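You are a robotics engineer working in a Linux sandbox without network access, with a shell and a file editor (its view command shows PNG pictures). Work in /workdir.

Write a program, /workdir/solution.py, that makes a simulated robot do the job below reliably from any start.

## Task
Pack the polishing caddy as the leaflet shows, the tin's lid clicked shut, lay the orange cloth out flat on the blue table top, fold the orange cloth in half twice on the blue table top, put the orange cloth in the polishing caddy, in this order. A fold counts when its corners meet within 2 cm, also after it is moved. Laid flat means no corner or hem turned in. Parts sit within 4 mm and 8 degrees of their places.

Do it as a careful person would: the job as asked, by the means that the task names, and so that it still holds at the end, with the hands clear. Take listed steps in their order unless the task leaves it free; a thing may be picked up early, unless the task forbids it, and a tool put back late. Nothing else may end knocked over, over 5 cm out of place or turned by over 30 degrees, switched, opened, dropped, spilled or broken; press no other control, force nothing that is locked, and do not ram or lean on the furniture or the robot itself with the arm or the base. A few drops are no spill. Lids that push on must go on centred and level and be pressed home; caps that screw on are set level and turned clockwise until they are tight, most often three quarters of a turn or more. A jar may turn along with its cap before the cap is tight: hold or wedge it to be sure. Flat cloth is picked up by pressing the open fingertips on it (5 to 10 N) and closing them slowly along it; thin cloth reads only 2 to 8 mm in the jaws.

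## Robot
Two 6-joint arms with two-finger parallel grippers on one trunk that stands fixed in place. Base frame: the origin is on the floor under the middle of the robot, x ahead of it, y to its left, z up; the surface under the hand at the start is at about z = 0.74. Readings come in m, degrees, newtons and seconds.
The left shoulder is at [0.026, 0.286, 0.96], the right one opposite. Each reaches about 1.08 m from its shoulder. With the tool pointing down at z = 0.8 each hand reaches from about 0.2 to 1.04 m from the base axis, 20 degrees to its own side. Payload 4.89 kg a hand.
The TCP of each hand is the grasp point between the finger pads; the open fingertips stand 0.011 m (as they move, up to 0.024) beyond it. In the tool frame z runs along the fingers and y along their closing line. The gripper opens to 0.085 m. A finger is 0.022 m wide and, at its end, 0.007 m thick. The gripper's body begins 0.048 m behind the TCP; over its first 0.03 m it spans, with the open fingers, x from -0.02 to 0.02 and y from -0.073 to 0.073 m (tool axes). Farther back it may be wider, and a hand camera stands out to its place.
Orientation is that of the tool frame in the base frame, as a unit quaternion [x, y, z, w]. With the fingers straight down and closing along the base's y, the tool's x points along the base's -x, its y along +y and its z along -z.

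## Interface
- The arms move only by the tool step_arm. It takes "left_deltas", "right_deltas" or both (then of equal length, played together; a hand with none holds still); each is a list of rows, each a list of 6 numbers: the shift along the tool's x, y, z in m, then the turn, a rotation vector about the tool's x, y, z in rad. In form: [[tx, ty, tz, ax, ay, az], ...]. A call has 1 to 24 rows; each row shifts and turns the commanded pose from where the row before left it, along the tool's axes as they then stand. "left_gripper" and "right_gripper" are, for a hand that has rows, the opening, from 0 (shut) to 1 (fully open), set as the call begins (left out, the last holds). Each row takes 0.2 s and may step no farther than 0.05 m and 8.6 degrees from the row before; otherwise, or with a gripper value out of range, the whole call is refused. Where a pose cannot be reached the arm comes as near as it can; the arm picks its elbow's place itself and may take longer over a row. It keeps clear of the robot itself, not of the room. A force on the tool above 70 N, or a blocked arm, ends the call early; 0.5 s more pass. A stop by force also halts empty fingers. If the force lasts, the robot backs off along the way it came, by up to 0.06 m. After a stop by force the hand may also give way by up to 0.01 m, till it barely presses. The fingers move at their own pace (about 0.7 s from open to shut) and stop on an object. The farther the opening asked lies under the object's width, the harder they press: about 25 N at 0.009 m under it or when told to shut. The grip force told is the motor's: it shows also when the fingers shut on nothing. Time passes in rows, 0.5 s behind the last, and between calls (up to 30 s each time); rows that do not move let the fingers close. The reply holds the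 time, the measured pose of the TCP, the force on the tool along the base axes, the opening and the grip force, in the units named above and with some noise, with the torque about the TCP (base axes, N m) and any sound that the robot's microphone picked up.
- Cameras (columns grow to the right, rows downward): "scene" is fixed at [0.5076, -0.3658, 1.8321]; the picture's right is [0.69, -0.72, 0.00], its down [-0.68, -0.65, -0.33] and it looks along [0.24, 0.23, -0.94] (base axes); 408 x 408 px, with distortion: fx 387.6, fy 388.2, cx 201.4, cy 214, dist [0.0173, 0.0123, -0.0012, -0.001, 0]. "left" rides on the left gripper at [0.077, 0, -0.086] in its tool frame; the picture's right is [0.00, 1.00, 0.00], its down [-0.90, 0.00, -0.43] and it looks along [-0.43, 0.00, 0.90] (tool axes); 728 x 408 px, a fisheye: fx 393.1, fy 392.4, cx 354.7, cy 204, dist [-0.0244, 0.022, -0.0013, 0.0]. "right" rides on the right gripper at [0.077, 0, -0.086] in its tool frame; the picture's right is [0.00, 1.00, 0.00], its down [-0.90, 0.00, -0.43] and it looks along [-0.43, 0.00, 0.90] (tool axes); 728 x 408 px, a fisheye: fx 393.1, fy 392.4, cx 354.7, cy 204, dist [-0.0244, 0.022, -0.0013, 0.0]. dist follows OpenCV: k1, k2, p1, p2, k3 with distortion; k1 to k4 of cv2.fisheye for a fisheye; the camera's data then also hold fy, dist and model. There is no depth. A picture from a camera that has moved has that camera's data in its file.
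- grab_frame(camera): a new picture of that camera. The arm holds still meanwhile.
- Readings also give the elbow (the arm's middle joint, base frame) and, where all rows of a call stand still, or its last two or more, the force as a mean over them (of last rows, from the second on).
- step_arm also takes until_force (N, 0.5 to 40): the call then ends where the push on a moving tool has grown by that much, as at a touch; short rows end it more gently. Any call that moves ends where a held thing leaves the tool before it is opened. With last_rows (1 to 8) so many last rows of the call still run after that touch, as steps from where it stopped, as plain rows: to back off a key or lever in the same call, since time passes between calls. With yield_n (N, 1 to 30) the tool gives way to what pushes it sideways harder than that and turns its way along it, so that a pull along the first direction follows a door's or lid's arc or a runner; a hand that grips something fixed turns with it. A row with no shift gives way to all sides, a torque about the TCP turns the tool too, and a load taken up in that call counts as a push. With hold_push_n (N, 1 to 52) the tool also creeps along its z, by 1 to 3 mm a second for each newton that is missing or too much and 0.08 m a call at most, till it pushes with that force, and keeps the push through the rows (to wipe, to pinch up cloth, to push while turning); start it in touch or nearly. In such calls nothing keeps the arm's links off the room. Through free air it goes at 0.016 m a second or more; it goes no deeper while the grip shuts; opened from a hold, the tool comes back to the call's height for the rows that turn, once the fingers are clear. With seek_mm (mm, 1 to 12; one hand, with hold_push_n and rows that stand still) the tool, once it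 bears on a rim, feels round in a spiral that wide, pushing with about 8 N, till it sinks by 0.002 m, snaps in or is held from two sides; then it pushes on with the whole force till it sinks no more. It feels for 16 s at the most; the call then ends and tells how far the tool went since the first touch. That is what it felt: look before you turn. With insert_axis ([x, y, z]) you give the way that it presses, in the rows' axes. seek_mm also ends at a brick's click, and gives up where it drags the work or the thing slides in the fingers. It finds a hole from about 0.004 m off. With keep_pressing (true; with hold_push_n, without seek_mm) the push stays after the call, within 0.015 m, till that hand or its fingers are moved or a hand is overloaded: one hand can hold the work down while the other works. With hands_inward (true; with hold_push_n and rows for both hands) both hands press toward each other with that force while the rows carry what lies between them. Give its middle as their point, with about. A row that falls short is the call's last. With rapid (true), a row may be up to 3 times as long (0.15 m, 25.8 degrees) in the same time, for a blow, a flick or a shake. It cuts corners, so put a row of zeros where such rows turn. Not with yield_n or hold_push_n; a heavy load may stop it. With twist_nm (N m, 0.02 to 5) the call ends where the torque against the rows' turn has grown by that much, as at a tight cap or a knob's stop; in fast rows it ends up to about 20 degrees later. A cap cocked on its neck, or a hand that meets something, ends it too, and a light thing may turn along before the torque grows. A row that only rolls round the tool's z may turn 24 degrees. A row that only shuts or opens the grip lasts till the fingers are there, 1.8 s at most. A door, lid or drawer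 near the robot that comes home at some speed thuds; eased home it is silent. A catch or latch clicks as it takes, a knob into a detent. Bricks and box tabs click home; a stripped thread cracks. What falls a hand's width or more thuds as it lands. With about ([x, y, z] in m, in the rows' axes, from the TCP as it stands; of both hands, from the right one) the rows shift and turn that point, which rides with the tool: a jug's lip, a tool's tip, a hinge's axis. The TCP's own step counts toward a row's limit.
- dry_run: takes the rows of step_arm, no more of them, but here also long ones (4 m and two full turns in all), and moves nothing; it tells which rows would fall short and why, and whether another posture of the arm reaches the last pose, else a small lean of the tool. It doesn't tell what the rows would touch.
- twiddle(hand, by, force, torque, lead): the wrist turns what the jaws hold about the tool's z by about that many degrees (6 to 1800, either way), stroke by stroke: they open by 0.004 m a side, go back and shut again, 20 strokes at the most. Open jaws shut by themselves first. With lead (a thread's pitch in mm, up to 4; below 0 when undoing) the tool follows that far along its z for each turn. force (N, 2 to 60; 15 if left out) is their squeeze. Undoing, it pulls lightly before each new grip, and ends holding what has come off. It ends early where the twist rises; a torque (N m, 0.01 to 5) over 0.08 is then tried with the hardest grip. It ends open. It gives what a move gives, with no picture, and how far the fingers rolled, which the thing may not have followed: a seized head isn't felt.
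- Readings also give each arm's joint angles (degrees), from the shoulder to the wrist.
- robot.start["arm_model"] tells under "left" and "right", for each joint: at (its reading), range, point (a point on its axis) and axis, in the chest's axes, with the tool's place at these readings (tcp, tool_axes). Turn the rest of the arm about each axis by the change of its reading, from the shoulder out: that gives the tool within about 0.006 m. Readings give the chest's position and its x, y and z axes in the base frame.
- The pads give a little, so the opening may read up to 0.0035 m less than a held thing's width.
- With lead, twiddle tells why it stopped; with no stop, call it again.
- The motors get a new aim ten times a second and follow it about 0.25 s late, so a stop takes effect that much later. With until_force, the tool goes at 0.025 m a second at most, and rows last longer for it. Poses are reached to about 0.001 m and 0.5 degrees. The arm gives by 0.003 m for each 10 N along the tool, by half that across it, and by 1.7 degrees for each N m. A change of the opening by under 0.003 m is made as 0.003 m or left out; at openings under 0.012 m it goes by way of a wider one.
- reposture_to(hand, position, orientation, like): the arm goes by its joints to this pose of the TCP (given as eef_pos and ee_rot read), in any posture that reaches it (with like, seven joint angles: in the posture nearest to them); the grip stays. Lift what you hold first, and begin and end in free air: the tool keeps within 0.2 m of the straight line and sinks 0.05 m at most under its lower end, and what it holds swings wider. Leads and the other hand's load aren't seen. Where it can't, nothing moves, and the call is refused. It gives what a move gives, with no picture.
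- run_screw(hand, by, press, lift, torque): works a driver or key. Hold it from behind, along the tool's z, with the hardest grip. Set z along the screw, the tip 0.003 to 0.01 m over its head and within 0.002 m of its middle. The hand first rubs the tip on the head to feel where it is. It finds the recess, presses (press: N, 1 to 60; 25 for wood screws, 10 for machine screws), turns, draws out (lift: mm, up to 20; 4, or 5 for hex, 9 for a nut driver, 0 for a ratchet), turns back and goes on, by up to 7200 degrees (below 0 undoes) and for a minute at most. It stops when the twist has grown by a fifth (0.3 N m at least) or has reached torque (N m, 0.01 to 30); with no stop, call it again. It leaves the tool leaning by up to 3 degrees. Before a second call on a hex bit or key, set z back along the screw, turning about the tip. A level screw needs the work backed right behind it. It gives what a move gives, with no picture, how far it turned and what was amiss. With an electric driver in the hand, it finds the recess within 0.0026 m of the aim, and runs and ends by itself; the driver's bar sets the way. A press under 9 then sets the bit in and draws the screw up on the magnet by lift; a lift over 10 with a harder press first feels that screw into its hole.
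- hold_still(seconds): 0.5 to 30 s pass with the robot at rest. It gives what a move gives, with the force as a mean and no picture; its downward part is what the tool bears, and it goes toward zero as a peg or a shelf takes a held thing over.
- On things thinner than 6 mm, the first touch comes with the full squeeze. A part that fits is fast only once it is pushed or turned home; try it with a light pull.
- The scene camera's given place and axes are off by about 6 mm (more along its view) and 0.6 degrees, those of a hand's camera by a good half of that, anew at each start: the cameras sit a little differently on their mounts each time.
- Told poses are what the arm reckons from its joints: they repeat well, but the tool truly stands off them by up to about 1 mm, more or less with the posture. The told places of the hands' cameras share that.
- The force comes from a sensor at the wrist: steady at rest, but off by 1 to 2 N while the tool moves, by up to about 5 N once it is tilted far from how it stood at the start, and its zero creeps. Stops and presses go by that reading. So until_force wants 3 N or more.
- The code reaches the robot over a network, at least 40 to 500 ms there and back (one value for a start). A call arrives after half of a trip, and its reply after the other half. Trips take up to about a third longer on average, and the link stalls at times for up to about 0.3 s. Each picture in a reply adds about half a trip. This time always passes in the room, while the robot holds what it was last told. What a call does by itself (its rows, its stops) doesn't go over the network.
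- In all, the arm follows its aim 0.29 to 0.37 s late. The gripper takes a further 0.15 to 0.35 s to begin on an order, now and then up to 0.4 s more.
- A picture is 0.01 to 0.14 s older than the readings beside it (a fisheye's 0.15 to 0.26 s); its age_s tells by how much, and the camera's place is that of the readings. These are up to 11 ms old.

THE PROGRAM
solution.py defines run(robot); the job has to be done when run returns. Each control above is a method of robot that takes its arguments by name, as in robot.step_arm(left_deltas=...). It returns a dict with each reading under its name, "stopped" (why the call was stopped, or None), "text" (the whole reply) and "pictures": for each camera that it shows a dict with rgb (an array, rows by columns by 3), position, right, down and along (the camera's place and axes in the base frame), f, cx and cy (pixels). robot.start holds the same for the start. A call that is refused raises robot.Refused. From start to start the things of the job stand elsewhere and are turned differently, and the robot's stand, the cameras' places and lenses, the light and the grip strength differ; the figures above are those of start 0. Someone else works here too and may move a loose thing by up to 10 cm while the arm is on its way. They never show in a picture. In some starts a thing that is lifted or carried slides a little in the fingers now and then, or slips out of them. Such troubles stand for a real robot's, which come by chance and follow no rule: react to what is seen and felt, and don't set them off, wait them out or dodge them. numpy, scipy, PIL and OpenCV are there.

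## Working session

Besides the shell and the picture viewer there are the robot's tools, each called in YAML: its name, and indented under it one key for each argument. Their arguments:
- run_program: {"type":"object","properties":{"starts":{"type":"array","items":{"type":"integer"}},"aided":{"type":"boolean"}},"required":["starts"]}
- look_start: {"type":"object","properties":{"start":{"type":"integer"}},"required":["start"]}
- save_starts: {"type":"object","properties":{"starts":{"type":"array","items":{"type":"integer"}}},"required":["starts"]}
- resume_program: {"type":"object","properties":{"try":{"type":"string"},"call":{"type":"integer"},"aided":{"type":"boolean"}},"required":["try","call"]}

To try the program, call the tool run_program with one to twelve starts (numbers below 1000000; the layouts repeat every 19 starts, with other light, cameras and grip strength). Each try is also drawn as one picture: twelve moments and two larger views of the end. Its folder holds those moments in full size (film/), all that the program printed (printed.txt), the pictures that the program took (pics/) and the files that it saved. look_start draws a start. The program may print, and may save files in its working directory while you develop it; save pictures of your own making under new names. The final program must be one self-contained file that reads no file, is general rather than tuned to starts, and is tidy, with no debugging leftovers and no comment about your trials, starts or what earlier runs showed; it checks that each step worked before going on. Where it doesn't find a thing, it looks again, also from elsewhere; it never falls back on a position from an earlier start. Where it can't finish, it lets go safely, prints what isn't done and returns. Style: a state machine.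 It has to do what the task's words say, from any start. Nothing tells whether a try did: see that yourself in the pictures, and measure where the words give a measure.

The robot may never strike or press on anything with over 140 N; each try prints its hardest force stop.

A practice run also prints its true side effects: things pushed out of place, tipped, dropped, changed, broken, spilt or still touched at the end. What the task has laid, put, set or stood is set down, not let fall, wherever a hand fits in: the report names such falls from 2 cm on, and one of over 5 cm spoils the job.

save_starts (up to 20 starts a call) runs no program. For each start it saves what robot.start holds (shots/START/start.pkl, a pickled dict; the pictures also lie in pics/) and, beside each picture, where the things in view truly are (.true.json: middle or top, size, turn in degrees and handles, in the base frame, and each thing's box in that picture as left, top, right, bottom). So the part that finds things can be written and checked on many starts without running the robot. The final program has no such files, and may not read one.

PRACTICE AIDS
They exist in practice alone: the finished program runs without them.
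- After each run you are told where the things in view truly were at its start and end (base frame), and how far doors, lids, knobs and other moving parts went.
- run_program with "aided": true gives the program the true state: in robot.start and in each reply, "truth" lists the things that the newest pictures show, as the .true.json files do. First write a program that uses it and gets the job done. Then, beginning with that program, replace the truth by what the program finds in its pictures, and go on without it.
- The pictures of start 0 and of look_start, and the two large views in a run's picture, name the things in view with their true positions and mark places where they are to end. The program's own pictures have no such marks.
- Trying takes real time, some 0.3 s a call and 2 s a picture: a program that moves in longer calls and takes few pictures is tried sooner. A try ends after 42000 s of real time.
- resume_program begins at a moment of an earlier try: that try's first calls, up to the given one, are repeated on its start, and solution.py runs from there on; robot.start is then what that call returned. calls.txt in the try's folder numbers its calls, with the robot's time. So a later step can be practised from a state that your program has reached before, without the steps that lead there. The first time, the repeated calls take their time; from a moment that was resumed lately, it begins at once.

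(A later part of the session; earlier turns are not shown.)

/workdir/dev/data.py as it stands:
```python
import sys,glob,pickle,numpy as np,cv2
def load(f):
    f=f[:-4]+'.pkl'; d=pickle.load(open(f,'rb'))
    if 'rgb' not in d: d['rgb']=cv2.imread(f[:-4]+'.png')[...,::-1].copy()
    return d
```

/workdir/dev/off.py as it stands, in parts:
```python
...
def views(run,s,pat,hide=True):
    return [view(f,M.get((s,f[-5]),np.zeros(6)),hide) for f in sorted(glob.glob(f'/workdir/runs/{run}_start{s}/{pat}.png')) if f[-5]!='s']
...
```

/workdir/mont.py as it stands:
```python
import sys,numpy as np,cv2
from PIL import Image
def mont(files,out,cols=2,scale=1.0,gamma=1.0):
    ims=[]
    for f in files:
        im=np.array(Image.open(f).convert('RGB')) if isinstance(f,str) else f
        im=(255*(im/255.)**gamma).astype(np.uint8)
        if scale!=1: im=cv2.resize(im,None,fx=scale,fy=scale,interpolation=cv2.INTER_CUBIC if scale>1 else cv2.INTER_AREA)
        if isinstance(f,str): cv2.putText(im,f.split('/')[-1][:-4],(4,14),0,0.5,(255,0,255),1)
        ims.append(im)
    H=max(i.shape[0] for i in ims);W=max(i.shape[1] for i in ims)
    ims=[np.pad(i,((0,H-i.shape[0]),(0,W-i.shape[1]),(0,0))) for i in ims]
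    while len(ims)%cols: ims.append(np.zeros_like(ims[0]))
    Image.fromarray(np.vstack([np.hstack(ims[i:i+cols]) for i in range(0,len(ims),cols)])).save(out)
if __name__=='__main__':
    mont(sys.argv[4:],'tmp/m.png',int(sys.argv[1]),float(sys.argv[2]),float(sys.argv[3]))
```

```bash
cd /workdir && grep -v '^#' runs/022_start23/log.txt | grep -v -E '^   (caddy|seen|err|CLOTH)|update_caddy|bottle|    wax tin \[' | cut -c1-200 | sed -n 38,130p
```

```text
   plan 1.4722 left [0.7414, 0.3576, 0.7621, 15.0, 0.0, 0.0] [0.6701, -0.0, 0.7621, 0.0, -0.0, -0.0] set_down
   -> fetch cpu 2.5
== fetch  call 116
!! TROUBLE Trouble('no way to take the wax tin lid')
    wax tin lid [0.728, 0.148, 0.768] tilt 90 err [3.2, 0.8, -5.4] off seat 
   plan 1.4722 left [0.7414, 0.3576, 0.7621, 15.0, 0.0, 0.0] [0.6701, -0.0, 0.7621, 0.0, -0.0, -0.0] set_down
== recover  call 116
    wax tin lid [0.728, 0.148, 0.768] tilt 90 err [3.2, 0.8, -5.4] off seat 
   -> survey cpu 0.0
== survey  call 121
    wax tin lid [0.728, 0.148, 0.768] tilt 90 err [-1.1, 2.0, 0.5] off seat 
   plan 1.4722 left [0.7414, 0.3576, 0.7621, 15.0, 0.0, 0.0] [0.6701, -0.0, 0.7621, 0.0, -0.0, -0.0] set_down
   -> fetch cpu 1.8
== fetch  call 146
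   . seen_grip [5.4, 0.8, 0.3] 109.1453
    wax tin lid [0.729, 0.149, 0.768] tilt 90 err [-0.7, 1.6, 0.0] off seat 
   plan 11.6785 left [0.7257, 0.1505, 0.7704, -22.9803, 18.4128, -7.8083] [0.6652, -0.0013, 0.7699, -165.0, -19.3185, -5.1764] set_down
   -> set_down cpu 0.3
== set_down wax tin lid call 156
   . seen_grip [4.8, -0.1, 0.3] 109.7402
   . lower -0.4
    wax tin lid [0.632, -0.009, 0.746] tilt 180 err [31.9, 6.5, 22.1] off seat 
   -> fetch cpu 0.6
== fetch  call 164
!! TROUBLE Trouble('the wax tin lid is gone')
    wax tin lid [0.632, -0.009, 0.746] tilt 180 err [31.9, 6.5, 22.1] off seat 
   plan 8.646 left [0.663, -0.0028, 0.7694, 15.0, 50.2281, 13.4586] [0.6701, -0.0288, 0.7475, 90.0, -0.0, -37.1565] set_down
== recover  call 170
    wax tin lid [0.632, -0.009, 0.746] tilt 180 err [31.9, 6.5, 22.1] off seat 
   -> survey cpu 0.0
== survey  call 175
    wax tin lid [0.632, -0.009, 0.746] tilt 180 err [-0.6, 2.1, 0.5] off seat 
   plan 8.646 left [0.663, -0.0028, 0.7694, 15.0, 50.2281, 13.4586] [0.6701, -0.0288, 0.7475, 90.0, -0.0, -37.1565] set_down
   -> fetch cpu 1.6
== fetch  call 200
   . seen_grip [-0.2, 1.4, 21.2] 0.5682
    wax tin lid [0.631, -0.005, 0.747] tilt 180 err [-0.8, 1.5, -0.5] off seat 
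   plan 2.5155 right [0.6314, -0.0069, 0.7621, 15.0, 0.0, 0.0] [0.6194, -0.4087, 0.7896, 45.0, -0.0, -0.0] insert
   -> insert cpu 0.3
== insert wax tin lid call 210
   . seen_grip [-0.3, 1.5, 20.9] -0.4042
   . lower 11.0
   . seen_grip [0.1, 0.7, 22.4] -9.7719
   . lower 9.0
   . seen_grip [-0.7, 1.7, 20.5] -10.0045
   . lower 10.6
   . seen_grip [-0.7, 1.6, 20.1] -10.3097
   . lower 11.0
   . seen_grip [-0.7, 1.6, 20.4] -10.6163
   . lower 10.8
   . seen_grip [-0.8, 1.4, 20.7] -10.6181
   . lower 10.6
   . seen_grip [-0.7, 1.6, 20.1] -10.7083
   . lower 11.0
   . seen_grip [-0.6, 1.6, 20.2] -13.73
   . lower 10.9
    wax tin lid [0.618, -0.413, 0.8] tilt 180 err [-1.4, 1.5, 0.2] off seat [-2.2, -2.8, 26.0]
   -> set_down cpu 1.1
== set_down wax tin lid call 259
   . seen_grip [-1.2, 0.9, 20.6] -14.8741
   . lower 1.2
    wax tin lid [0.64, 0.0, 0.746] tilt 180 err [0.1, -0.0, 0.5] off seat 
   -> fetch cpu 0.4
== fetch  call 267
   . seen_grip [0.1, 1.3, 21.5] 0.5822
    wax tin lid [0.639, 0.001, 0.746] tilt 180 err [-0.3, 1.4, 0.5] off seat 
   plan 2.5155 right [0.6401, -0.0, 0.7621, 15.0, 0.0, 0.0] [0.6188, -0.4089, 0.7896, 45.0, -0.0, -0.0] insert
   -> insert cpu 0.4
== insert wax tin lid call 277
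   . seen_grip [0.1, 1.2, 21.6] -0.6584
   . lower 10.5
   . seen_grip [0.4, 1.3, 23.1] -13.2616
   . lower 12.4
   . seen_grip [-0.6, 1.4, 20.8] -13.5135
   . lower 10.8
   . seen_grip [-0.4, 1.4, 20.8] -13.6127
   . lower 10.9
   . seen_grip [-0.4, 1.7, 20.6] -13.9269
   . lower 11.1
   . seen_grip [-0.3, 1.7, 20.7] -14.0546
   . lower 11.1
   . seen_grip [-0.6, 1.3, 20.8] -13.6672
   . lower 10.7
   . seen_grip [-0.6, 1.1, 20.8] -13.8718
   . lower 10.7
    wax tin lid [0.618, -0.412, 0.8] tilt 180 err [-1.2, 1.0, 0.1] off seat [-2.2, -1.8, 26.0]
   -> set_down cpu 1.2
== set_down wax tin lid call 326
   . seen_grip [-0.6, 0.7, 21.0] -14.238
   . lower 1.0
    wax tin lid [0.639, -0.001, 0.746] tilt 180 err [1.1, 1.0, 0.5] off seat 
   -> fetch cpu 0.4
== fetch  call 334
```

```bash
cd /workdir && for s in 19 20 21 22 24 25 26 27 28 29 30; do echo "--- $s"; grep -E 'TROUBLE|\. lower|^== (insert|set_down|press_lid)' runs/022_start$s/log.txt | cut -c1-110 | sed -e 's/ call [0-9]*//' -e 's/   \. lower/L/' -e 's/== //' -e 's/!! TROUBLE Trouble/!!/' | head -50 | tr '\n' ';' | cut -c1-1100; echo; done
```

```text
--- 19
insert wax tin;L 0.8;insert wax tin lid;L 8.5;!!('the wax tin lid is not in its place');!!('no way to take the wax tin lid');!!('no way to take the wax tin lid');!!('no way to take the wax tin lid');!!('no way to take the wax tin lid');!!('not in sight: wax tin lid');!!('not in sight: wax tin lid');!!('not in sight: wax tin lid');!!('not in sight: wax tin lid');!!('not in sight: wax tin lid');!!('not in sight: wax tin lid');

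--- 20
insert wax tin;L 0.0;insert wax tin lid;L 1.7;press_lid ;insert polish bottle;L -0.6;set_down tire shine bottle;L -7.8;insert tire shine bottle;L 2.3;set_down glass cleaner bottle;L -7.5;insert glass cleaner bottle;L 0.4;

--- 21
insert wax tin;L -0.1;insert wax tin lid;L 1.9;press_lid ;insert polish bottle;L 1.7;insert tire shine bottle;L 0.7;set_down glass cleaner bottle;L 8.2;insert glass cleaner bottle;L -0.3;

--- 22
insert wax tin;!!('stopped in row 6 (right hand): the held thing left the tool; the commanded pose is now the;insert wax tin;L -0.7;set_down wax tin lid;L -0.4;insert wax tin lid;L 9.4;L 0.8;press_lid ;insert polish bottle;L 0.1;insert tire shine bottle;L -0.5;insert glass cleaner bottle;L 16.0;L 4.0;

--- 24
set_down wax tin;L 0.6;insert wax tin;L -0.4;insert wax tin lid;L 10.7;L 9.3;press_lid ;insert polish bottle;L 1.3;insert tire shine bottle;L 18.9;L 17.2;L 18.6;L 3.5;insert glass cleaner bottle;L 14.7;L 0.4;

--- 25
!!('the wax tin is not in the hand');set_down wax tin;!!('stopped in row 6 (left hand): the held thing left the tool; the commanded pose is now the ;set_down wax tin;L 1.0;insert wax tin;L 16.9;L 1.1;insert wax tin lid;L 9.4;press_lid ;insert polish bottle;L 0.0;insert tire shine bottle;L -0.5;insert glass cleaner bottle;L 0.2;

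--- 26
insert wax tin;L 0.3;set_down wax tin lid;L 0.5;insert wax tin lid;L 10.2;L 13.0;press_lid ;insert polish bottle;L -1.0;insert tire shine bottle;L 3.8;set_down glass cleaner bottle;L -0.9;insert glass cleaner bottle;L 0.9;

--- 27
insert wax tin;L 0.9;insert wax tin lid;L 14.1;!!('the wax tin lid is not in the hand');set_down wax tin lid;L 12.3;insert wax tin lid;L 2.3;press_lid ;insert polish bottle;L 1.4;insert tire shine bottle;L 0.0;insert glass cleaner bottle;L -0.0;

--- 28
insert wax tin;L -1.0;insert wax tin lid;L 9.8;L 8.0;L 2.6;!!('the wax tin lid is not in its place');!!('the wax tin lid is gone');!!('no way to take the wax tin lid');!!('the wax tin lid is gone');!!('the wax tin lid is gone');!!('the wax tin lid is gone');!!('no way to take the wax tin lid');!!('the wax tin lid is gone');!!('the wax tin lid is gone');!!('the wax tin lid is gone');!!('no way to take the wax tin lid');

--- 29
insert wax tin;L 0.1;insert wax tin lid;L 9.2;press_lid ;insert polish bottle;L 0.1;set_down tire shine bottle;L -6.6;insert tire shine bottle;L -1.4;insert glass cleaner bottle;L 0.7;

--- 30
set_down wax tin;L 0.0;insert wax tin;L 1.0;!!('the wax tin lid is not in the hand');set_down wax tin lid;L 0.2;insert wax tin lid;L 9.9;press_lid ;set_down polish bottle;L -3.1;insert polish bottle;L -0.4;set_down tire shine bottle;L -1.7;insert tire shine bottle;L 8.5;L 8.6;L 22.9;L 8.7;L 8.7;L 8.6;L 24.6;L 8.7;set_down tire shine bottle;L 1.1;insert tire shine bottle;L 7.8;L 8.3;L 8.1;L 8.3;L 8.3;L 8.6;L 7.5;insert glass cleaner bottle;L -0.2;
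```

```bash
cd /workdir && for s in 19 22 24 26 28; do echo "--- $s"; awk '/^== insert wax tin lid/{p=1} /^== (press_lid|recover)/{if(p)exit} p' runs/022_start$s/log.txt | grep -v -E 'pic |update_caddy|   caddy|carry|->' | sed -e 's/the commanded pose.*//' | cut -c1-210; done
```

```text
--- 19
== insert wax tin lid call 55
#56 t82.3 step_arm 17 {} r [0.6466, -0.4616, 0.8389] F[1.1, 0.0, -0.1] w0.0556
   . seen_grip [7.4, 0.5, 25.2] 33.4667
#59 t84.7 step_arm 2 {} r [0.6486, -0.4608, 0.8089] F[0.8, -0.4, 0.3] w0.0556
#60 t86.3 step_arm 8 {'until_force': 4} r [0.649, -0.4608, 0.801] F[0.9, -0.5, -0.5] w0.0556 stopped in row 5 (right hand): the force on the tool changed by as much as was asked; 
   . lower 8.5
#61 t87.6 step_arm 3 {'hold_push_n': 10} r [0.6479, -0.4607, 0.794] F[-2.9, 2.2, 8.3] w0.0556
#62 t89.3 step_arm 1 {'right_gripper': 0.8} r [0.6479, -0.4609, 0.7934] F[0.8, -0.7, 0.2] w0.0684
#63 t90.6 step_arm 3 {} r [0.6491, -0.4611, 0.841] F[0.8, -0.9, -0.7] w0.0684
    wax tin lid [0.655, -0.461, 0.776] tilt 0 err [0.2, 0.7, -0.4] off seat [2.4, 0.1, 2.0]
== check_seat wax tin lid call 63
   . seated wax tin lid False
!! TROUBLE Trouble('the wax tin lid is not in its place')
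    wax tin lid [0.655, -0.461, 0.776] tilt 0 err [0.2, 0.7, -0.4] off seat [2.4, 0.1, 2.0]
--- 22
== insert wax tin lid call 115
#116 t158.0 step_arm 7 {} r [0.5592, -0.2838, 0.8338] F[-0.2, -0.3, -0.6] w0.0558
   . seen_grip [0.4, -0.2, 22.5] -0.7055
#119 t160.6 step_arm 2 {} r [0.5611, -0.2834, 0.8057] F[-0.7, -0.7, 0.1] w0.0558
#120 t162.0 step_arm 8 {'until_force': 4} r [0.5613, -0.2833, 0.7993] F[-0.5, -0.8, -0.2] w0.0558 stopped in row 4 (right hand): the force on the tool changed by as much as was asked; 
   . lower 9.4
#121 t163.3 step_arm 3 {'hold_push_n': 10} r [0.5616, -0.2832, 0.7974] F[-1.5, -0.8, 9.3] w0.0561
#122 t164.6 step_arm 3 {} r [0.561, -0.2829, 0.8171] F[-0.3, -0.5, -0.6] w0.0561
   . seen_grip [1.1, 0.6, 21.9] -8.2878
#125 t166.7 step_arm 1 {} r [0.5608, -0.2807, 0.805] F[-0.8, -0.8, 0.3] w0.0561
#126 t168.8 step_arm 8 {'until_force': 4} r [0.5616, -0.2804, 0.7896] F[-0.6, -0.8, -0.1] w0.0558 stopped in row 7 (right hand): the force on the tool changed by as much as was asked; 
   . lower 0.8
#127 t170.0 step_arm 1 {'right_gripper': 0.8} r [0.5615, -0.2804, 0.7897] F[-0.6, -1.0, 0.2] w0.0677
#128 t171.3 step_arm 3 {} r [0.5611, -0.2804, 0.8406] F[-0.6, -0.8, -0.4] w0.0677
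    wax tin lid [0.56, -0.283, 0.776] tilt 0 err [-1.3, -1.1, -1.2] off seat [1.0, 0.0, 2.0]
== check_seat wax tin lid call 128
   . seated wax tin lid True
    wax tin lid [0.56, -0.283, 0.776] tilt 0 err [-1.3, -1.1, -1.2] off seat [1.0, 0.0, 2.0]
--- 24
== insert wax tin lid call 73
#74 t128.8 step_arm 21 {} r [0.6148, -0.5684, 0.8357] F[-0.1, -0.2, -1.0] w0.0551
   . seen_grip [0.8, 0.4, 24.0] -0.0905
#77 t132.0 step_arm 2 {} r [0.6161, -0.568, 0.8059] F[-0.7, -0.3, -0.3] w0.0551
#78 t133.6 step_arm 8 {'until_force': 4} r [0.6158, -0.5679, 0.8019] F[-0.1, 0.0, 1.0] w0.0551 stopped in row 4 (right hand): the force on the tool changed by as much as was asked; 
   . lower 10.7
#79 t135.2 step_arm 3 {'hold_push_n': 10} r [0.616, -0.5681, 0.8003] F[-1.5, -2.5, 7.3] w0.0556
#80 t136.9 step_arm 3 {} r [0.6158, -0.568, 0.818] F[-0.7, -1.1, -1.6] w0.0556
   . seen_grip [0.8, 0.7, 23.7] -6.0858
#83 t140.1 step_arm 1 {} r [0.6159, -0.5652, 0.807] F[-1.0, 0.1, 0.0] w0.0556
#84 t141.8 step_arm 8 {'until_force': 4} r [0.6163, -0.5644, 0.7999] F[-0.8, -0.7, -1.0] w0.0556 stopped in row 4 (right hand): the force on the tool changed by as much as was asked; 
   . lower 9.3
#85 t143.4 step_arm 3 {'hold_push_n': 10} r [0.6163, -0.5651, 0.7919] F[-2.2, 0.3, 8.8] w0.0556
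#86 t146.0 step_arm 1 {'right_gripper': 0.8} r [0.6161, -0.5648, 0.7925] F[-0.3, -0.1, 0.2] w0.0683
#87 t147.5 step_arm 3 {} r [0.6157, -0.5649, 0.8394] F[-0.1, -0.6, -1.4] w0.0683
    wax tin lid [0.615, -0.567, 0.776] tilt 0 err [-0.2, -1.3, -0.7] off seat [0.4, 2.1, 2.0]
== check_seat wax tin lid call 87
   . seated wax tin lid True
    wax tin lid [0.615, -0.567, 0.776] tilt 0 err [-0.2, -1.3, -0.7] off seat [0.4, 2.1, 2.0]
--- 26
== insert wax tin lid call 75
#76 t111.9 step_arm 5 {} r [0.7181, -0.3485, 0.837] F[-0.5, 0.4, -0.5] w0.0552
   . seen_grip [1.2, 0.4, 22.6] 0.1445
#79 t114.3 step_arm 2 {} r [0.7201, -0.3481, 0.8072] F[-0.6, 0.3, -0.3] w0.0552
#80 t115.8 step_arm 8 {'until_force': 4} r [0.7198, -0.3483, 0.8] F[0.1, 0.4, -0.1] w0.0552 stopped in row 5 (right hand): the force on the tool changed by as much as was asked; 
   . lower 10.2
#81 t117.1 step_arm 3 {'hold_push_n': 10} r [0.7206, -0.348, 0.7958] F[1.6, 0.7, 6.4] w0.0552
#82 t118.4 step_arm 3 {} r [0.7202, -0.3481, 0.8168] F[0.0, 0.0, -0.3] w0.0552
   . seen_grip [1.7, 0.6, 28.2] -6.831
#85 t120.7 step_arm 1 {} r [0.7202, -0.3487, 0.8113] F[-0.1, -0.3, -0.5] w0.0552
#86 t121.8 step_arm 8 {'until_force': 4} r [0.7203, -0.3486, 0.8079] F[-0.7, 0.6, -1.1] w0.0552 stopped in row 3 (right hand): the force on the tool changed by as much as was asked; 
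   . lower 13.0
#87 t123.2 step_arm 3 {'hold_push_n': 10} r [0.7206, -0.3489, 0.7992] F[-0.7, 0.6, -0.7] w0.0552
#88 t124.5 step_arm 1 {'right_gripper': 0.8} r [0.7206, -0.3489, 0.7992] F[-0.5, 0.3, -0.6] w0.068
#89 t125.8 step_arm 3 {} r [0.7203, -0.3484, 0.8501] F[-0.4, 0.0, -1.5] w0.068
    wax tin lid [0.715, -0.348, 0.776] tilt 0 err [-0.1, -0.3, 2.3] off seat [0.7, -0.6, 2.0]
== check_seat wax tin lid call 89
   . seated wax tin lid True
    wax tin lid [0.715, -0.348, 0.776] tilt 0 err [-0.1, -0.3, 2.3] off seat [0.7, -0.6, 2.0]
--- 28
== insert wax tin lid call 54
#55 t83.7 step_arm 24 {} r [0.6792, -0.5041, 0.8377] F[0.1, -0.2, 0.2] w0.0552
#56 t84.6 step_arm 1 {} r [0.6835, -0.543, 0.8395] F[-0.1, -0.7, -0.1] w0.0552
   . seen_grip [5.8, 0.8, 26.1] 19.8517
#59 t87.0 step_arm 2 {} r [0.6848, -0.5434, 0.8105] F[-0.3, -0.5, 0.0] w0.0552
#60 t88.5 step_arm 8 {'until_force': 4} r [0.6846, -0.5436, 0.8036] F[0.8, -0.4, -0.3] w0.0552 stopped in row 4 (right hand): the force on the tool changed by as much as was asked; 
   . lower 9.8
#61 t89.8 step_arm 3 {'hold_push_n': 10} r [0.6848, -0.5444, 0.801] F[-0.9, -0.9, 5.6] w0.0556
#62 t91.1 step_arm 3 {} r [0.6845, -0.5437, 0.8207] F[-0.7, -0.3, -0.3] w0.0556
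   . seen_grip [3.4, 1.3, 26.3] 13.7258
#65 t93.4 step_arm 1 {} r [0.6852, -0.5428, 0.8102] F[0.2, -0.5, -0.1] w0.0556
#66 t95.0 step_arm 8 {'until_force': 4} r [0.6852, -0.5423, 0.8016] F[-0.2, -0.9, 0.2] w0.0556 stopped in row 5 (right hand): the force on the tool changed by as much as was asked; 
   . lower 8.0
#67 t96.3 step_arm 3 {'hold_push_n': 10} r [0.6857, -0.5424, 0.8001] F[-0.1, -1.3, 6.3] w0.0556
#68 t97.6 step_arm 3 {} r [0.6852, -0.5419, 0.8198] F[0.1, 0.1, -1.1] w0.0556
   . seen_grip [3.9, 2.3, 28.6] -12.207
#71 t101.3 step_arm 4 {} r [0.6843, -0.5288, 0.81] F[0.6, 0.3, -0.1] w0.0556
#72 t103.2 step_arm 8 {'until_force': 4} r [0.6835, -0.5295, 0.7968] F[0.8, -0.5, 1.0] w0.0556 stopped in row 7 (right hand): the force on the tool changed by as much as was asked; 
   . lower 2.6
#73 t104.5 step_arm 1 {'right_gripper': 0.8} r [0.6835, -0.5294, 0.7968] F[0.7, 0.0, 0.3] w0.0684
#74 t105.8 step_arm 3 {} r [0.6838, -0.5297, 0.848] F[0.5, -0.2, -0.9] w0.0684
    wax tin lid [0.684, -0.536, 0.78] tilt 13 err [-2.8, -3.6, -3.4] off seat [1.7, 6.2, 6.0]
== check_seat wax tin lid call 74
   . seated wax tin lid False
!! TROUBLE Trouble('the wax tin lid is not in its place')
    wax tin lid [0.684, -0.536, 0.78] tilt 13 err [-2.8, -3.6, -3.4] off seat [1.7, 6.2, 6.0]
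```

```bash
cd /workdir && awk '/^== insert tire shine/{p=1} /^== insert glass/{if(p)exit} p' runs/022_start30/log.txt | grep -v -E 'pic |update_caddy|carry|->' | sed -e 's/the commanded pose.*//' -e 's/stopped in row.*//' | cut -c1-210 | (head -24; echo ...; tail -24)
```

```text
== insert tire shine bottle call 219
#220 t345.1 step_arm 11 {} r [0.6934, -0.2452, 0.8782] F[0.4, 0.3, 0.2] w0.0309
#221 t346.6 step_arm 3 {} r [0.6936, -0.2447, 0.8404] F[0.6, 0.1, -0.3] w0.0309
   . seen_grip [8.1, 0.3, 54.4] 11.634
#224 t349.7 step_arm 3 {} r [0.6993, -0.2493, 0.8097] F[-0.3, 2.2, 0.8] w0.0309
#225 t351.7 step_arm 10 {'until_force': 4} r [0.6991, -0.2497, 0.7983] F[0.4, 0.5, 1.5] w0.0309 
   . lower 8.5
#226 t353.2 step_arm 3 {'hold_push_n': 6} r [0.6991, -0.2496, 0.7982] F[-1.1, 0.3, 5.9] w0.0309
#227 t354.8 step_arm 3 {} r [0.6996, -0.2499, 0.8179] F[0.2, 0.8, -0.1] w0.0309
   . seen_grip [8.5, 0.3, 54.0] 11.7912
#230 t357.5 step_arm 1 {} r [0.699, -0.2508, 0.8103] F[-0.1, 0.8, 0.4] w0.0309
#231 t359.8 step_arm 10 {'until_force': 4} r [0.6991, -0.2508, 0.798] F[0.8, 0.7, 1.5] w0.0309 
   . lower 8.6
#232 t361.3 step_arm 3 {'hold_push_n': 6} r [0.6991, -0.2507, 0.798] F[-0.7, 0.2, 5.6] w0.0309
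#233 t362.8 step_arm 3 {} r [0.6991, -0.2508, 0.8171] F[-0.4, 0.5, -0.3] w0.0309
   . seen_grip [8.3, 0.5, 54.2] 11.5678
#236 t365.6 step_arm 1 {} r [0.7011, -0.2525, 0.8134] F[-1.9, 4.2, 6.6] w0.0309
#237 t366.8 step_arm 10 {'until_force': 4} r [0.7008, -0.2538, 0.8125] F[0.5, 0.6, -0.3] w0.0309 
   . lower 22.9
#238 t368.3 step_arm 3 {'hold_push_n': 6} r [0.7012, -0.2542, 0.8095] F[-0.4, 1.3, 0.4] w0.0309
#239 t369.6 step_arm 2 {} r [0.7012, -0.2543, 0.8192] F[0.2, 0.4, -0.2] w0.0309
   . seen_grip [8.0, 0.4, 54.0] 12.0094
#242 t372.4 step_arm 1 {} r [0.6982, -0.2537, 0.8109] F[-0.2, 0.7, -0.1] w0.0309
#243 t374.5 step_arm 10 {'until_force': 4} r [0.6981, -0.2534, 0.7981] F[0.2, 0.5, 1.8] w0.0309 
...
94.6 step_arm 1 {'right_gripper': 0.52} r [0.6849, -0.2461, 0.8103] F[0.1, 0.6, 0.8] w0.0444
#332 t496.3 step_arm 4 {} r [0.685, -0.2462, 0.9078] F[-0.4, 0.3, 0.7] w0.0444
   caddy [0.8061, -0.2726, 100.6046] err [1.1, 0.4] -0.3954
    tire shine bottle [0.694, -0.253, 0.787] tilt 0 err [4.0, -0.6, 3.8] off seat [0.4, -0.1, 0.0]
== check_seat tire shine bottle call 332
   . seated tire shine bottle True
   caddy [0.8049, -0.2722, 100.9882] err [-0.1, 0.8] -0.0118
    tire shine bottle [0.694, -0.253, 0.787] tilt 0 err [4.0, -0.6, 3.8] off seat [0.4, -0.1, 0.0]
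== fetch  call 334
#335 t499.4 step_arm 1 {} r [0.6849, -0.2463, 0.9295] F[0.0, 0.9, 0.9] w0.0444
#336 t502.8 step_arm 12 {'right_gripper': 0.61} r [0.5839, 0.2934, 0.9303] F[-0.9, 0.3, 0.8] w0.0525
#337 t504.1 step_arm 2 {} r [0.5898, 0.3, 0.9025] F[-0.7, 0.2, 1.1] w0.0525
#340 t507.4 step_arm 4 {} r [0.5887, 0.3002, 0.8449] F[0.0, -0.1, 0.5] w0.0525
#341 t510.4 step_arm 2 {'until_force': 6} r [0.5885, 0.2997, 0.7927] F[-0.3, 0.6, 1.0] w0.0525
#342 t511.9 step_arm 1 {'right_gripper': 0.16} r [0.5885, 0.2997, 0.7928] F[-0.5, 0.6, 1.0] w0.0255
   . seen_grip [2.8, 0.5, 51.0] -0.5363
   caddy [0.8049, -0.2722, 100.9882] err [-0.1, 0.8] -0.0118
    glass cleaner bottle [0.586, 0.299, 0.778] tilt 0 err [-0.0, 0.6, -0.0] off seat 
   plan 4.3886 right [0.5863, 0.2992, 0.7922, 15.0, 0.0, 0.0] [0.6849, -0.2074, 0.7962, -75.0, -0.0, 0.0] insert
```

```bash
cd /workdir && ls runs/022_start30/ | grep insert | grep png | tr '\n' ' '; for s in 25 30; do awk '/^== fetch/{b=""} {b=b"\n"$0} /not in the hand/{print b; exit}' runs/022_start$s/log.txt | cut -c1-200; done; grep -B8 -A3 'not in the hand' runs/022_start27/log.txt | cut -c1-220
```

```text
p15_insert_r.png p34_insert_r.png p42_insert_r.png p49_insert_r.png p50_insert_r.png p51_insert_r.png p52_insert_r.png p53_insert_r.png p54_insert_r.png p55_insert_r.png p56_insert_r.png p60_insert_r.png p61_insert_r.png p62_insert_r.png p63_insert_r.png p64_insert_r.png p65_insert_r.png p66_insert_r.png p70_insert_r.png 
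== fetch  call 25
#26 t42.2 step_arm 4 {'right_gripper': 1.0} r [0.4999, -0.4497, 0.9999] F[-0.3, -0.2, -0.6] w0.0853
#27 t44.4 step_arm 5 {'left_gripper': 0.94} l [0.6596, 0.4915, 0.9302] F[-0.1, -0.4, 0.2] w0.0803
#28 t45.8 step_arm 2 {} l [0.6604, 0.4907, 0.8909] F[0.4, 0.5, 0.5] w0.0803
#30 pic p10_fetch_l
#31 t49.9 step_arm 6 {} l [0.6601, 0.4907, 0.8038] F[-0.4, -0.1, 0.6] w0.0803
#32 t51.8 step_arm 1 {'until_force': 6} l [0.66, 0.4907, 0.7801] F[0.3, -0.1, 0.7] w0.0803
#33 t53.6 step_arm 1 {'left_gripper': 0.49} l [0.66, 0.4907, 0.7801] F[0.0, -0.2, 0.6] w0.0425
#35 pic p11_fetch_l
!! TROUBLE Trouble('the wax tin is not in the hand')

== fetch  call 63
#64 t97.0 step_arm 2 {} r [0.7127, -0.3529, 0.9302] F[-0.6, -0.2, 0.5] w0.066
#65 t99.3 step_arm 6 {'right_gripper': 1.0} r [0.5003, -0.4499, 1.0009] F[0.2, 0.4, 0.6] w0.0849
#66 t102.7 step_arm 12 {'left_gripper': 0.96} l [0.9425, 0.4234, 0.9308] F[-0.4, -0.7, -0.1] w0.0825
#67 t104.2 step_arm 3 {} l [0.9506, 0.4246, 0.8728] F[-0.1, -0.5, 0.1] w0.0825
#69 pic p17_fetch_l
#70 t107.9 step_arm 6 {} l [0.9506, 0.4243, 0.7846] F[0.0, -0.2, 0.0] w0.0825
#71 t109.7 step_arm 1 {'until_force': 6} l [0.9505, 0.4243, 0.7626] F[-0.2, -0.5, -0.2] w0.0825
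#72 t111.6 step_arm 1 {'left_gripper': 0.52} l [0.9505, 0.4243, 0.7626] F[-0.3, -0.5, 0.2] w0.0444
#74 pic p18_fetch_l
!! TROUBLE Trouble('the wax tin lid is not in the hand')
   . seen_grip [7.1, 1.4, 19.7] 26.2285
   . update_caddy True [0.7958, -0.2649, 0.8354]
#59 t81.9 step_arm 3 {} r [0.7245, -0.1631, 0.8037] F[-0.8, -1.8, 1.3] w0.0557
#60 t83.0 step_arm 8 {'until_force': 4} r [0.7245, -0.1626, 0.8019] F[-1.0, -1.0, 0.9] w0.0557 stopped in row 3 (right hand): the force on the tool changed by as much as was asked; the commanded pose now lies on the row'
   . lower 14.1
#61 t84.3 step_arm 3 {'hold_push_n': 10} r [0.7252, -0.1623, 0.7997] F[-1.8, 0.4, 7.7] w0.0552
#62 t85.4 step_arm 2 {} r [0.7247, -0.1629, 0.814] F[-1.2, -1.2, 0.2] w0.0552
#64 pic p17_insert_r
!! TROUBLE Trouble('the wax tin lid is not in the hand')
   caddy [0.7958, -0.2649, 0.8354] err [-0.2, -1.9] -0.1646
    wax tin lid [0.726, -0.155, 0.795] tilt 18 err [-1.9, -5.4, 5.4] off seat [1.8, 3.7, 21.0]
== recover  call 64
```

```bash
cd /workdir && python3 mont.py 2 1 0.8 runs/022_start30/p49_insert_r.png runs/022_start30/p60_insert_r.png runs/022_start19/p17_check_seat_r.png runs/022_start28/p19_check_seat_r.png 2>&1 | tail -1; ls runs/022_start28 | grep check_seat; grep -E 'plan' runs/022_start30/log.txt | sed -n '10,14p' | cut -c1-200; awk '/^== insert tire shine/{p=1} /^== insert glass/{if(p)exit} p' runs/022_start30/log.txt | grep -E 'tire shine bottle \[|seen_grip|lower|hold_push' | cut -c1-170 | sed -n '22,60p'
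```

```text
p13_check_seat_r.pkl
p13_check_seat_r.png
p19_check_seat_r.pkl
p19_check_seat_r.png
   plan 5.388 right [0.7479, -0.0897, 0.7943, 15.0, 9.6593, 2.5882] [0.6932, -0.2431, 0.7983, -45.0, 7.0711, -7.0711] insert
   plan 5.388 right [0.749, -0.0903, 0.7943, 15.0, 9.6593, 2.5882] [0.6944, -0.251, 0.7983, -45.0, 7.0711, -7.0711] insert
   plan 4.3886 right [0.5863, 0.2992, 0.7922, 15.0, 0.0, 0.0] [0.6849, -0.2074, 0.7962, -75.0, -0.0, 0.0] insert
   plan 4.3886 right [0.5863, 0.2992, 0.7922, 15.0, 0.0, 0.0] [0.6849, -0.2074, 0.7962, -75.0, -0.0, 0.0] insert
   . plan_lay 90 -153.007 55 40
   . seen_grip [8.4, 0.3, 54.0] 11.8337
   . lower 8.7
#268 t406.1 step_arm 3 {'hold_push_n': 6} r [0.6976, -0.255, 0.7981] F[-1.6, 0.5, 5.7] w0.0309
    tire shine bottle [0.697, -0.255, 0.808] tilt 6 err [-4.4, 5.4, 7.0] off seat [2.4, -2.1, 21.0]
   . seen_grip [6.4, 0.6, 60.5] 16.9007
   . lower 1.1
    tire shine bottle [0.75, -0.091, 0.783] tilt 0 err [-0.0, 1.0, 0.0] off seat 
   . seen_grip [4.6, 0.3, 66.5] 20.7462
    tire shine bottle [0.75, -0.09, 0.783] tilt 0 err [12.8, 3.9, -13.1] off seat 
   . seen_grip [5.3, 0.5, 66.2] 20.5779
   . lower 7.8
#294 t445.5 step_arm 3 {'hold_push_n': 6} r [0.678, -0.242, 0.8156] F[-0.5, -0.6, 5.1] w0.0309
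   . seen_grip [5.3, 0.3, 65.0] 19.7429
   . lower 8.3
#300 t453.4 step_arm 3 {'hold_push_n': 6} r [0.6801, -0.2446, 0.8153] F[0.0, -0.2, 5.7] w0.0309
   . seen_grip [5.5, 0.3, 65.3] 19.7978
   . lower 8.1
#306 t461.2 step_arm 3 {'hold_push_n': 6} r [0.6811, -0.2443, 0.8154] F[-0.5, 0.3, 5.3] w0.0309
   . seen_grip [5.5, 0.1, 65.2] 19.9323
   . lower 8.3
#312 t469.2 step_arm 3 {'hold_push_n': 6} r [0.6784, -0.2422, 0.8155] F[-0.7, 0.1, 5.8] w0.0309
   . seen_grip [5.5, -0.0, 65.1] 20.0895
   . lower 8.3
#318 t477.2 step_arm 3 {'hold_push_n': 6} r [0.6811, -0.2413, 0.8154] F[-1.1, 0.0, 5.0] w0.0309
   . seen_grip [5.5, 0.4, 64.9] 19.8359
   . lower 8.6
#324 t485.2 step_arm 3 {'hold_push_n': 6} r [0.6796, -0.2452, 0.8155] F[-0.4, 0.0, 5.8] w0.0309
   . seen_grip [5.9, 0.2, 63.9] 18.9475
   . lower 7.5
#330 t493.1 step_arm 3 {'hold_push_n': 6} r [0.6849, -0.2461, 0.8102] F[1.2, 0.2, 0.1] w0.0309
    tire shine bottle [0.694, -0.253, 0.787] tilt 0 err [4.0, -0.6, 3.8] off seat [0.4, -0.1, 0.0]
    tire shine bottle [0.694, -0.253, 0.787] tilt 0 err [4.0, -0.6, 3.8] off seat [0.4, -0.1, 0.0]
   . seen_grip [2.8, 0.5, 51.0] -0.5363
```

View /workdir/tmp/m.png

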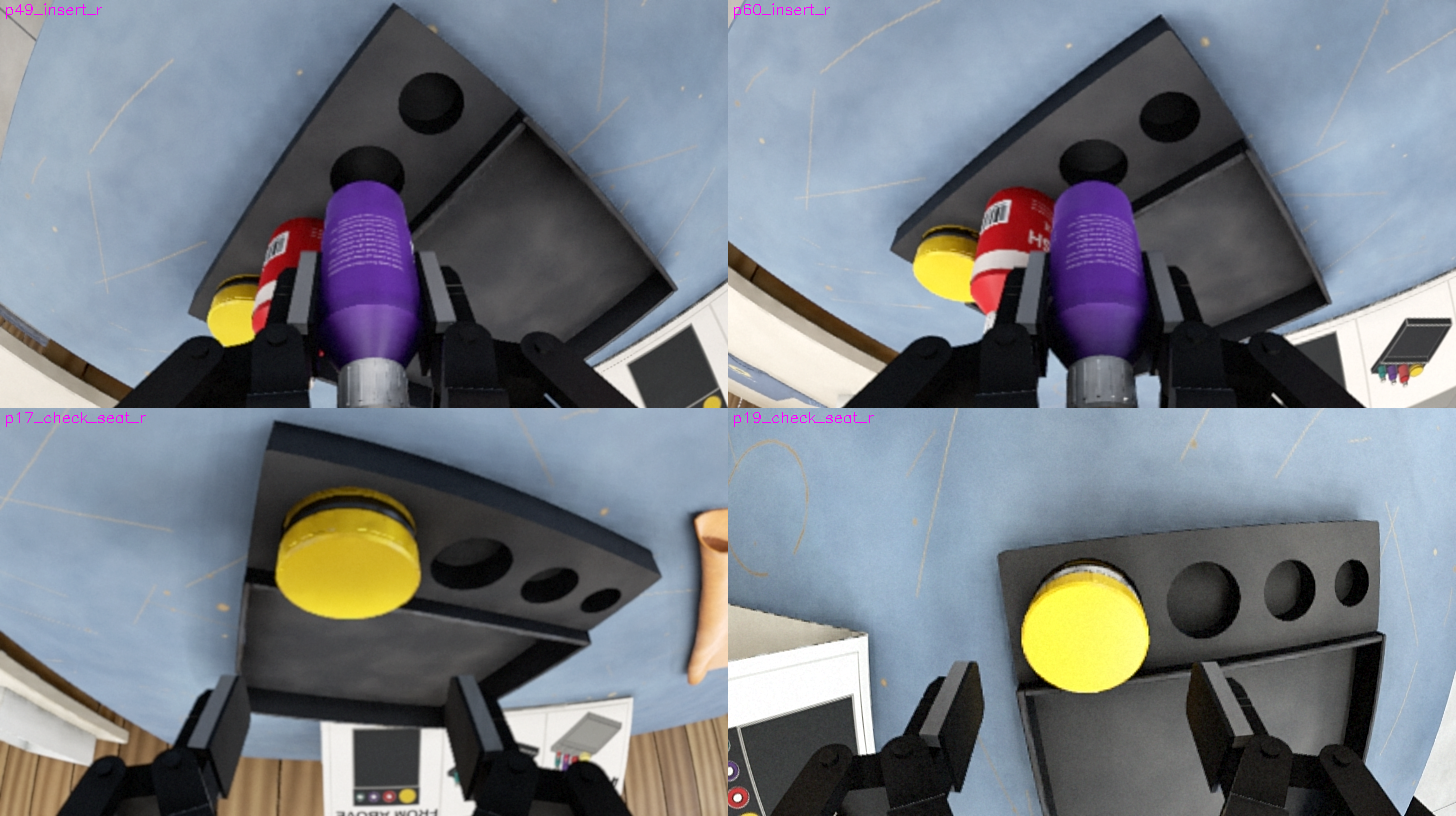

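```bash
cd /workdir && cat > tmp/g1.py <<'E'
exec(open('/workdir/dev/off.py').read())
v=views('022',30,'p49_insert_*')[0]
for k,x in v.T.items(): print(k,{a:b for a,b in x.items() if a not in('name',)})
print(v.picture.keys())
E
python3 tmp/g1.py | cut -c1-420
```

```text
polishing caddy {'centre': [0.805, -0.268, 0.755], 'size': [0.22, 0.281, 0.03], 'yaw': 99.0, 'tilt': 0, 'foot_top_z': [0.74, 0.77]}
wax tin {'centre': [0.713, -0.353, 0.761], 'size': [0.054, 0.054, 0.034], 'yaw': -160.0, 'tilt': 0, 'foot_top_z': [0.744, 0.778]}
polish bottle {'centre': [0.703, -0.295, 0.792], 'size': [0.038, 0.038, 0.096], 'yaw': 151.0, 'tilt': 0, 'foot_top_z': [0.744, 0.84]}
tire shine bottle {'centre': [0.694, -0.245, 0.83], 'size': [0.032, 0.032, 0.086], 'yaw': -1.0, 'tilt': 0, 'foot_top_z': [0.787, 0.873]}
glass cleaner bottle {'centre': [0.586, 0.298, 0.778], 'size': [0.026, 0.026, 0.076], 'yaw': 29.0, 'tilt': 0, 'foot_top_z': [0.74, 0.816]}
wax tin lid {'centre': [0.713, -0.353, 0.775], 'size': [0.056, 0.056, 0.013], 'yaw': -95.0, 'tilt': 0, 'foot_top_z': [0.768, 0.781]}
orange cloth {'centre': [0.732, 0.131, 0.743], 'corners': [[0.587, 0.232, 0.741], [0.636, -0.072, 0.747], [0.894, 0.172, 0.757], [0.891, 0.275, 0.741]], 'top_z': 0.763, 'own_corners': [[0.587, 0.232, 0.741], [0.636, -0.072, 0.747], [0.706, 0.222, 0.742], [0.891, 0.275, 0.741]], 'lies_open': 0.64}
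blue table top_top {'top': [0.91, 0.08, 0.74], 'size': [1.38, 0.78], 'yaw': -90.0}
polishing caddy_top {'top': [0.838, -0.262, 0.744], 'size': [0.21, 0.202], 'yaw': 99.0}
dict_keys(['position', 'right', 'down', 'along', 'f', 'cx', 'cy', 'fy', 'dist', 'model', 'age_s', 'truth', 'all', 'reading', 'mount', 'rgb'])
```

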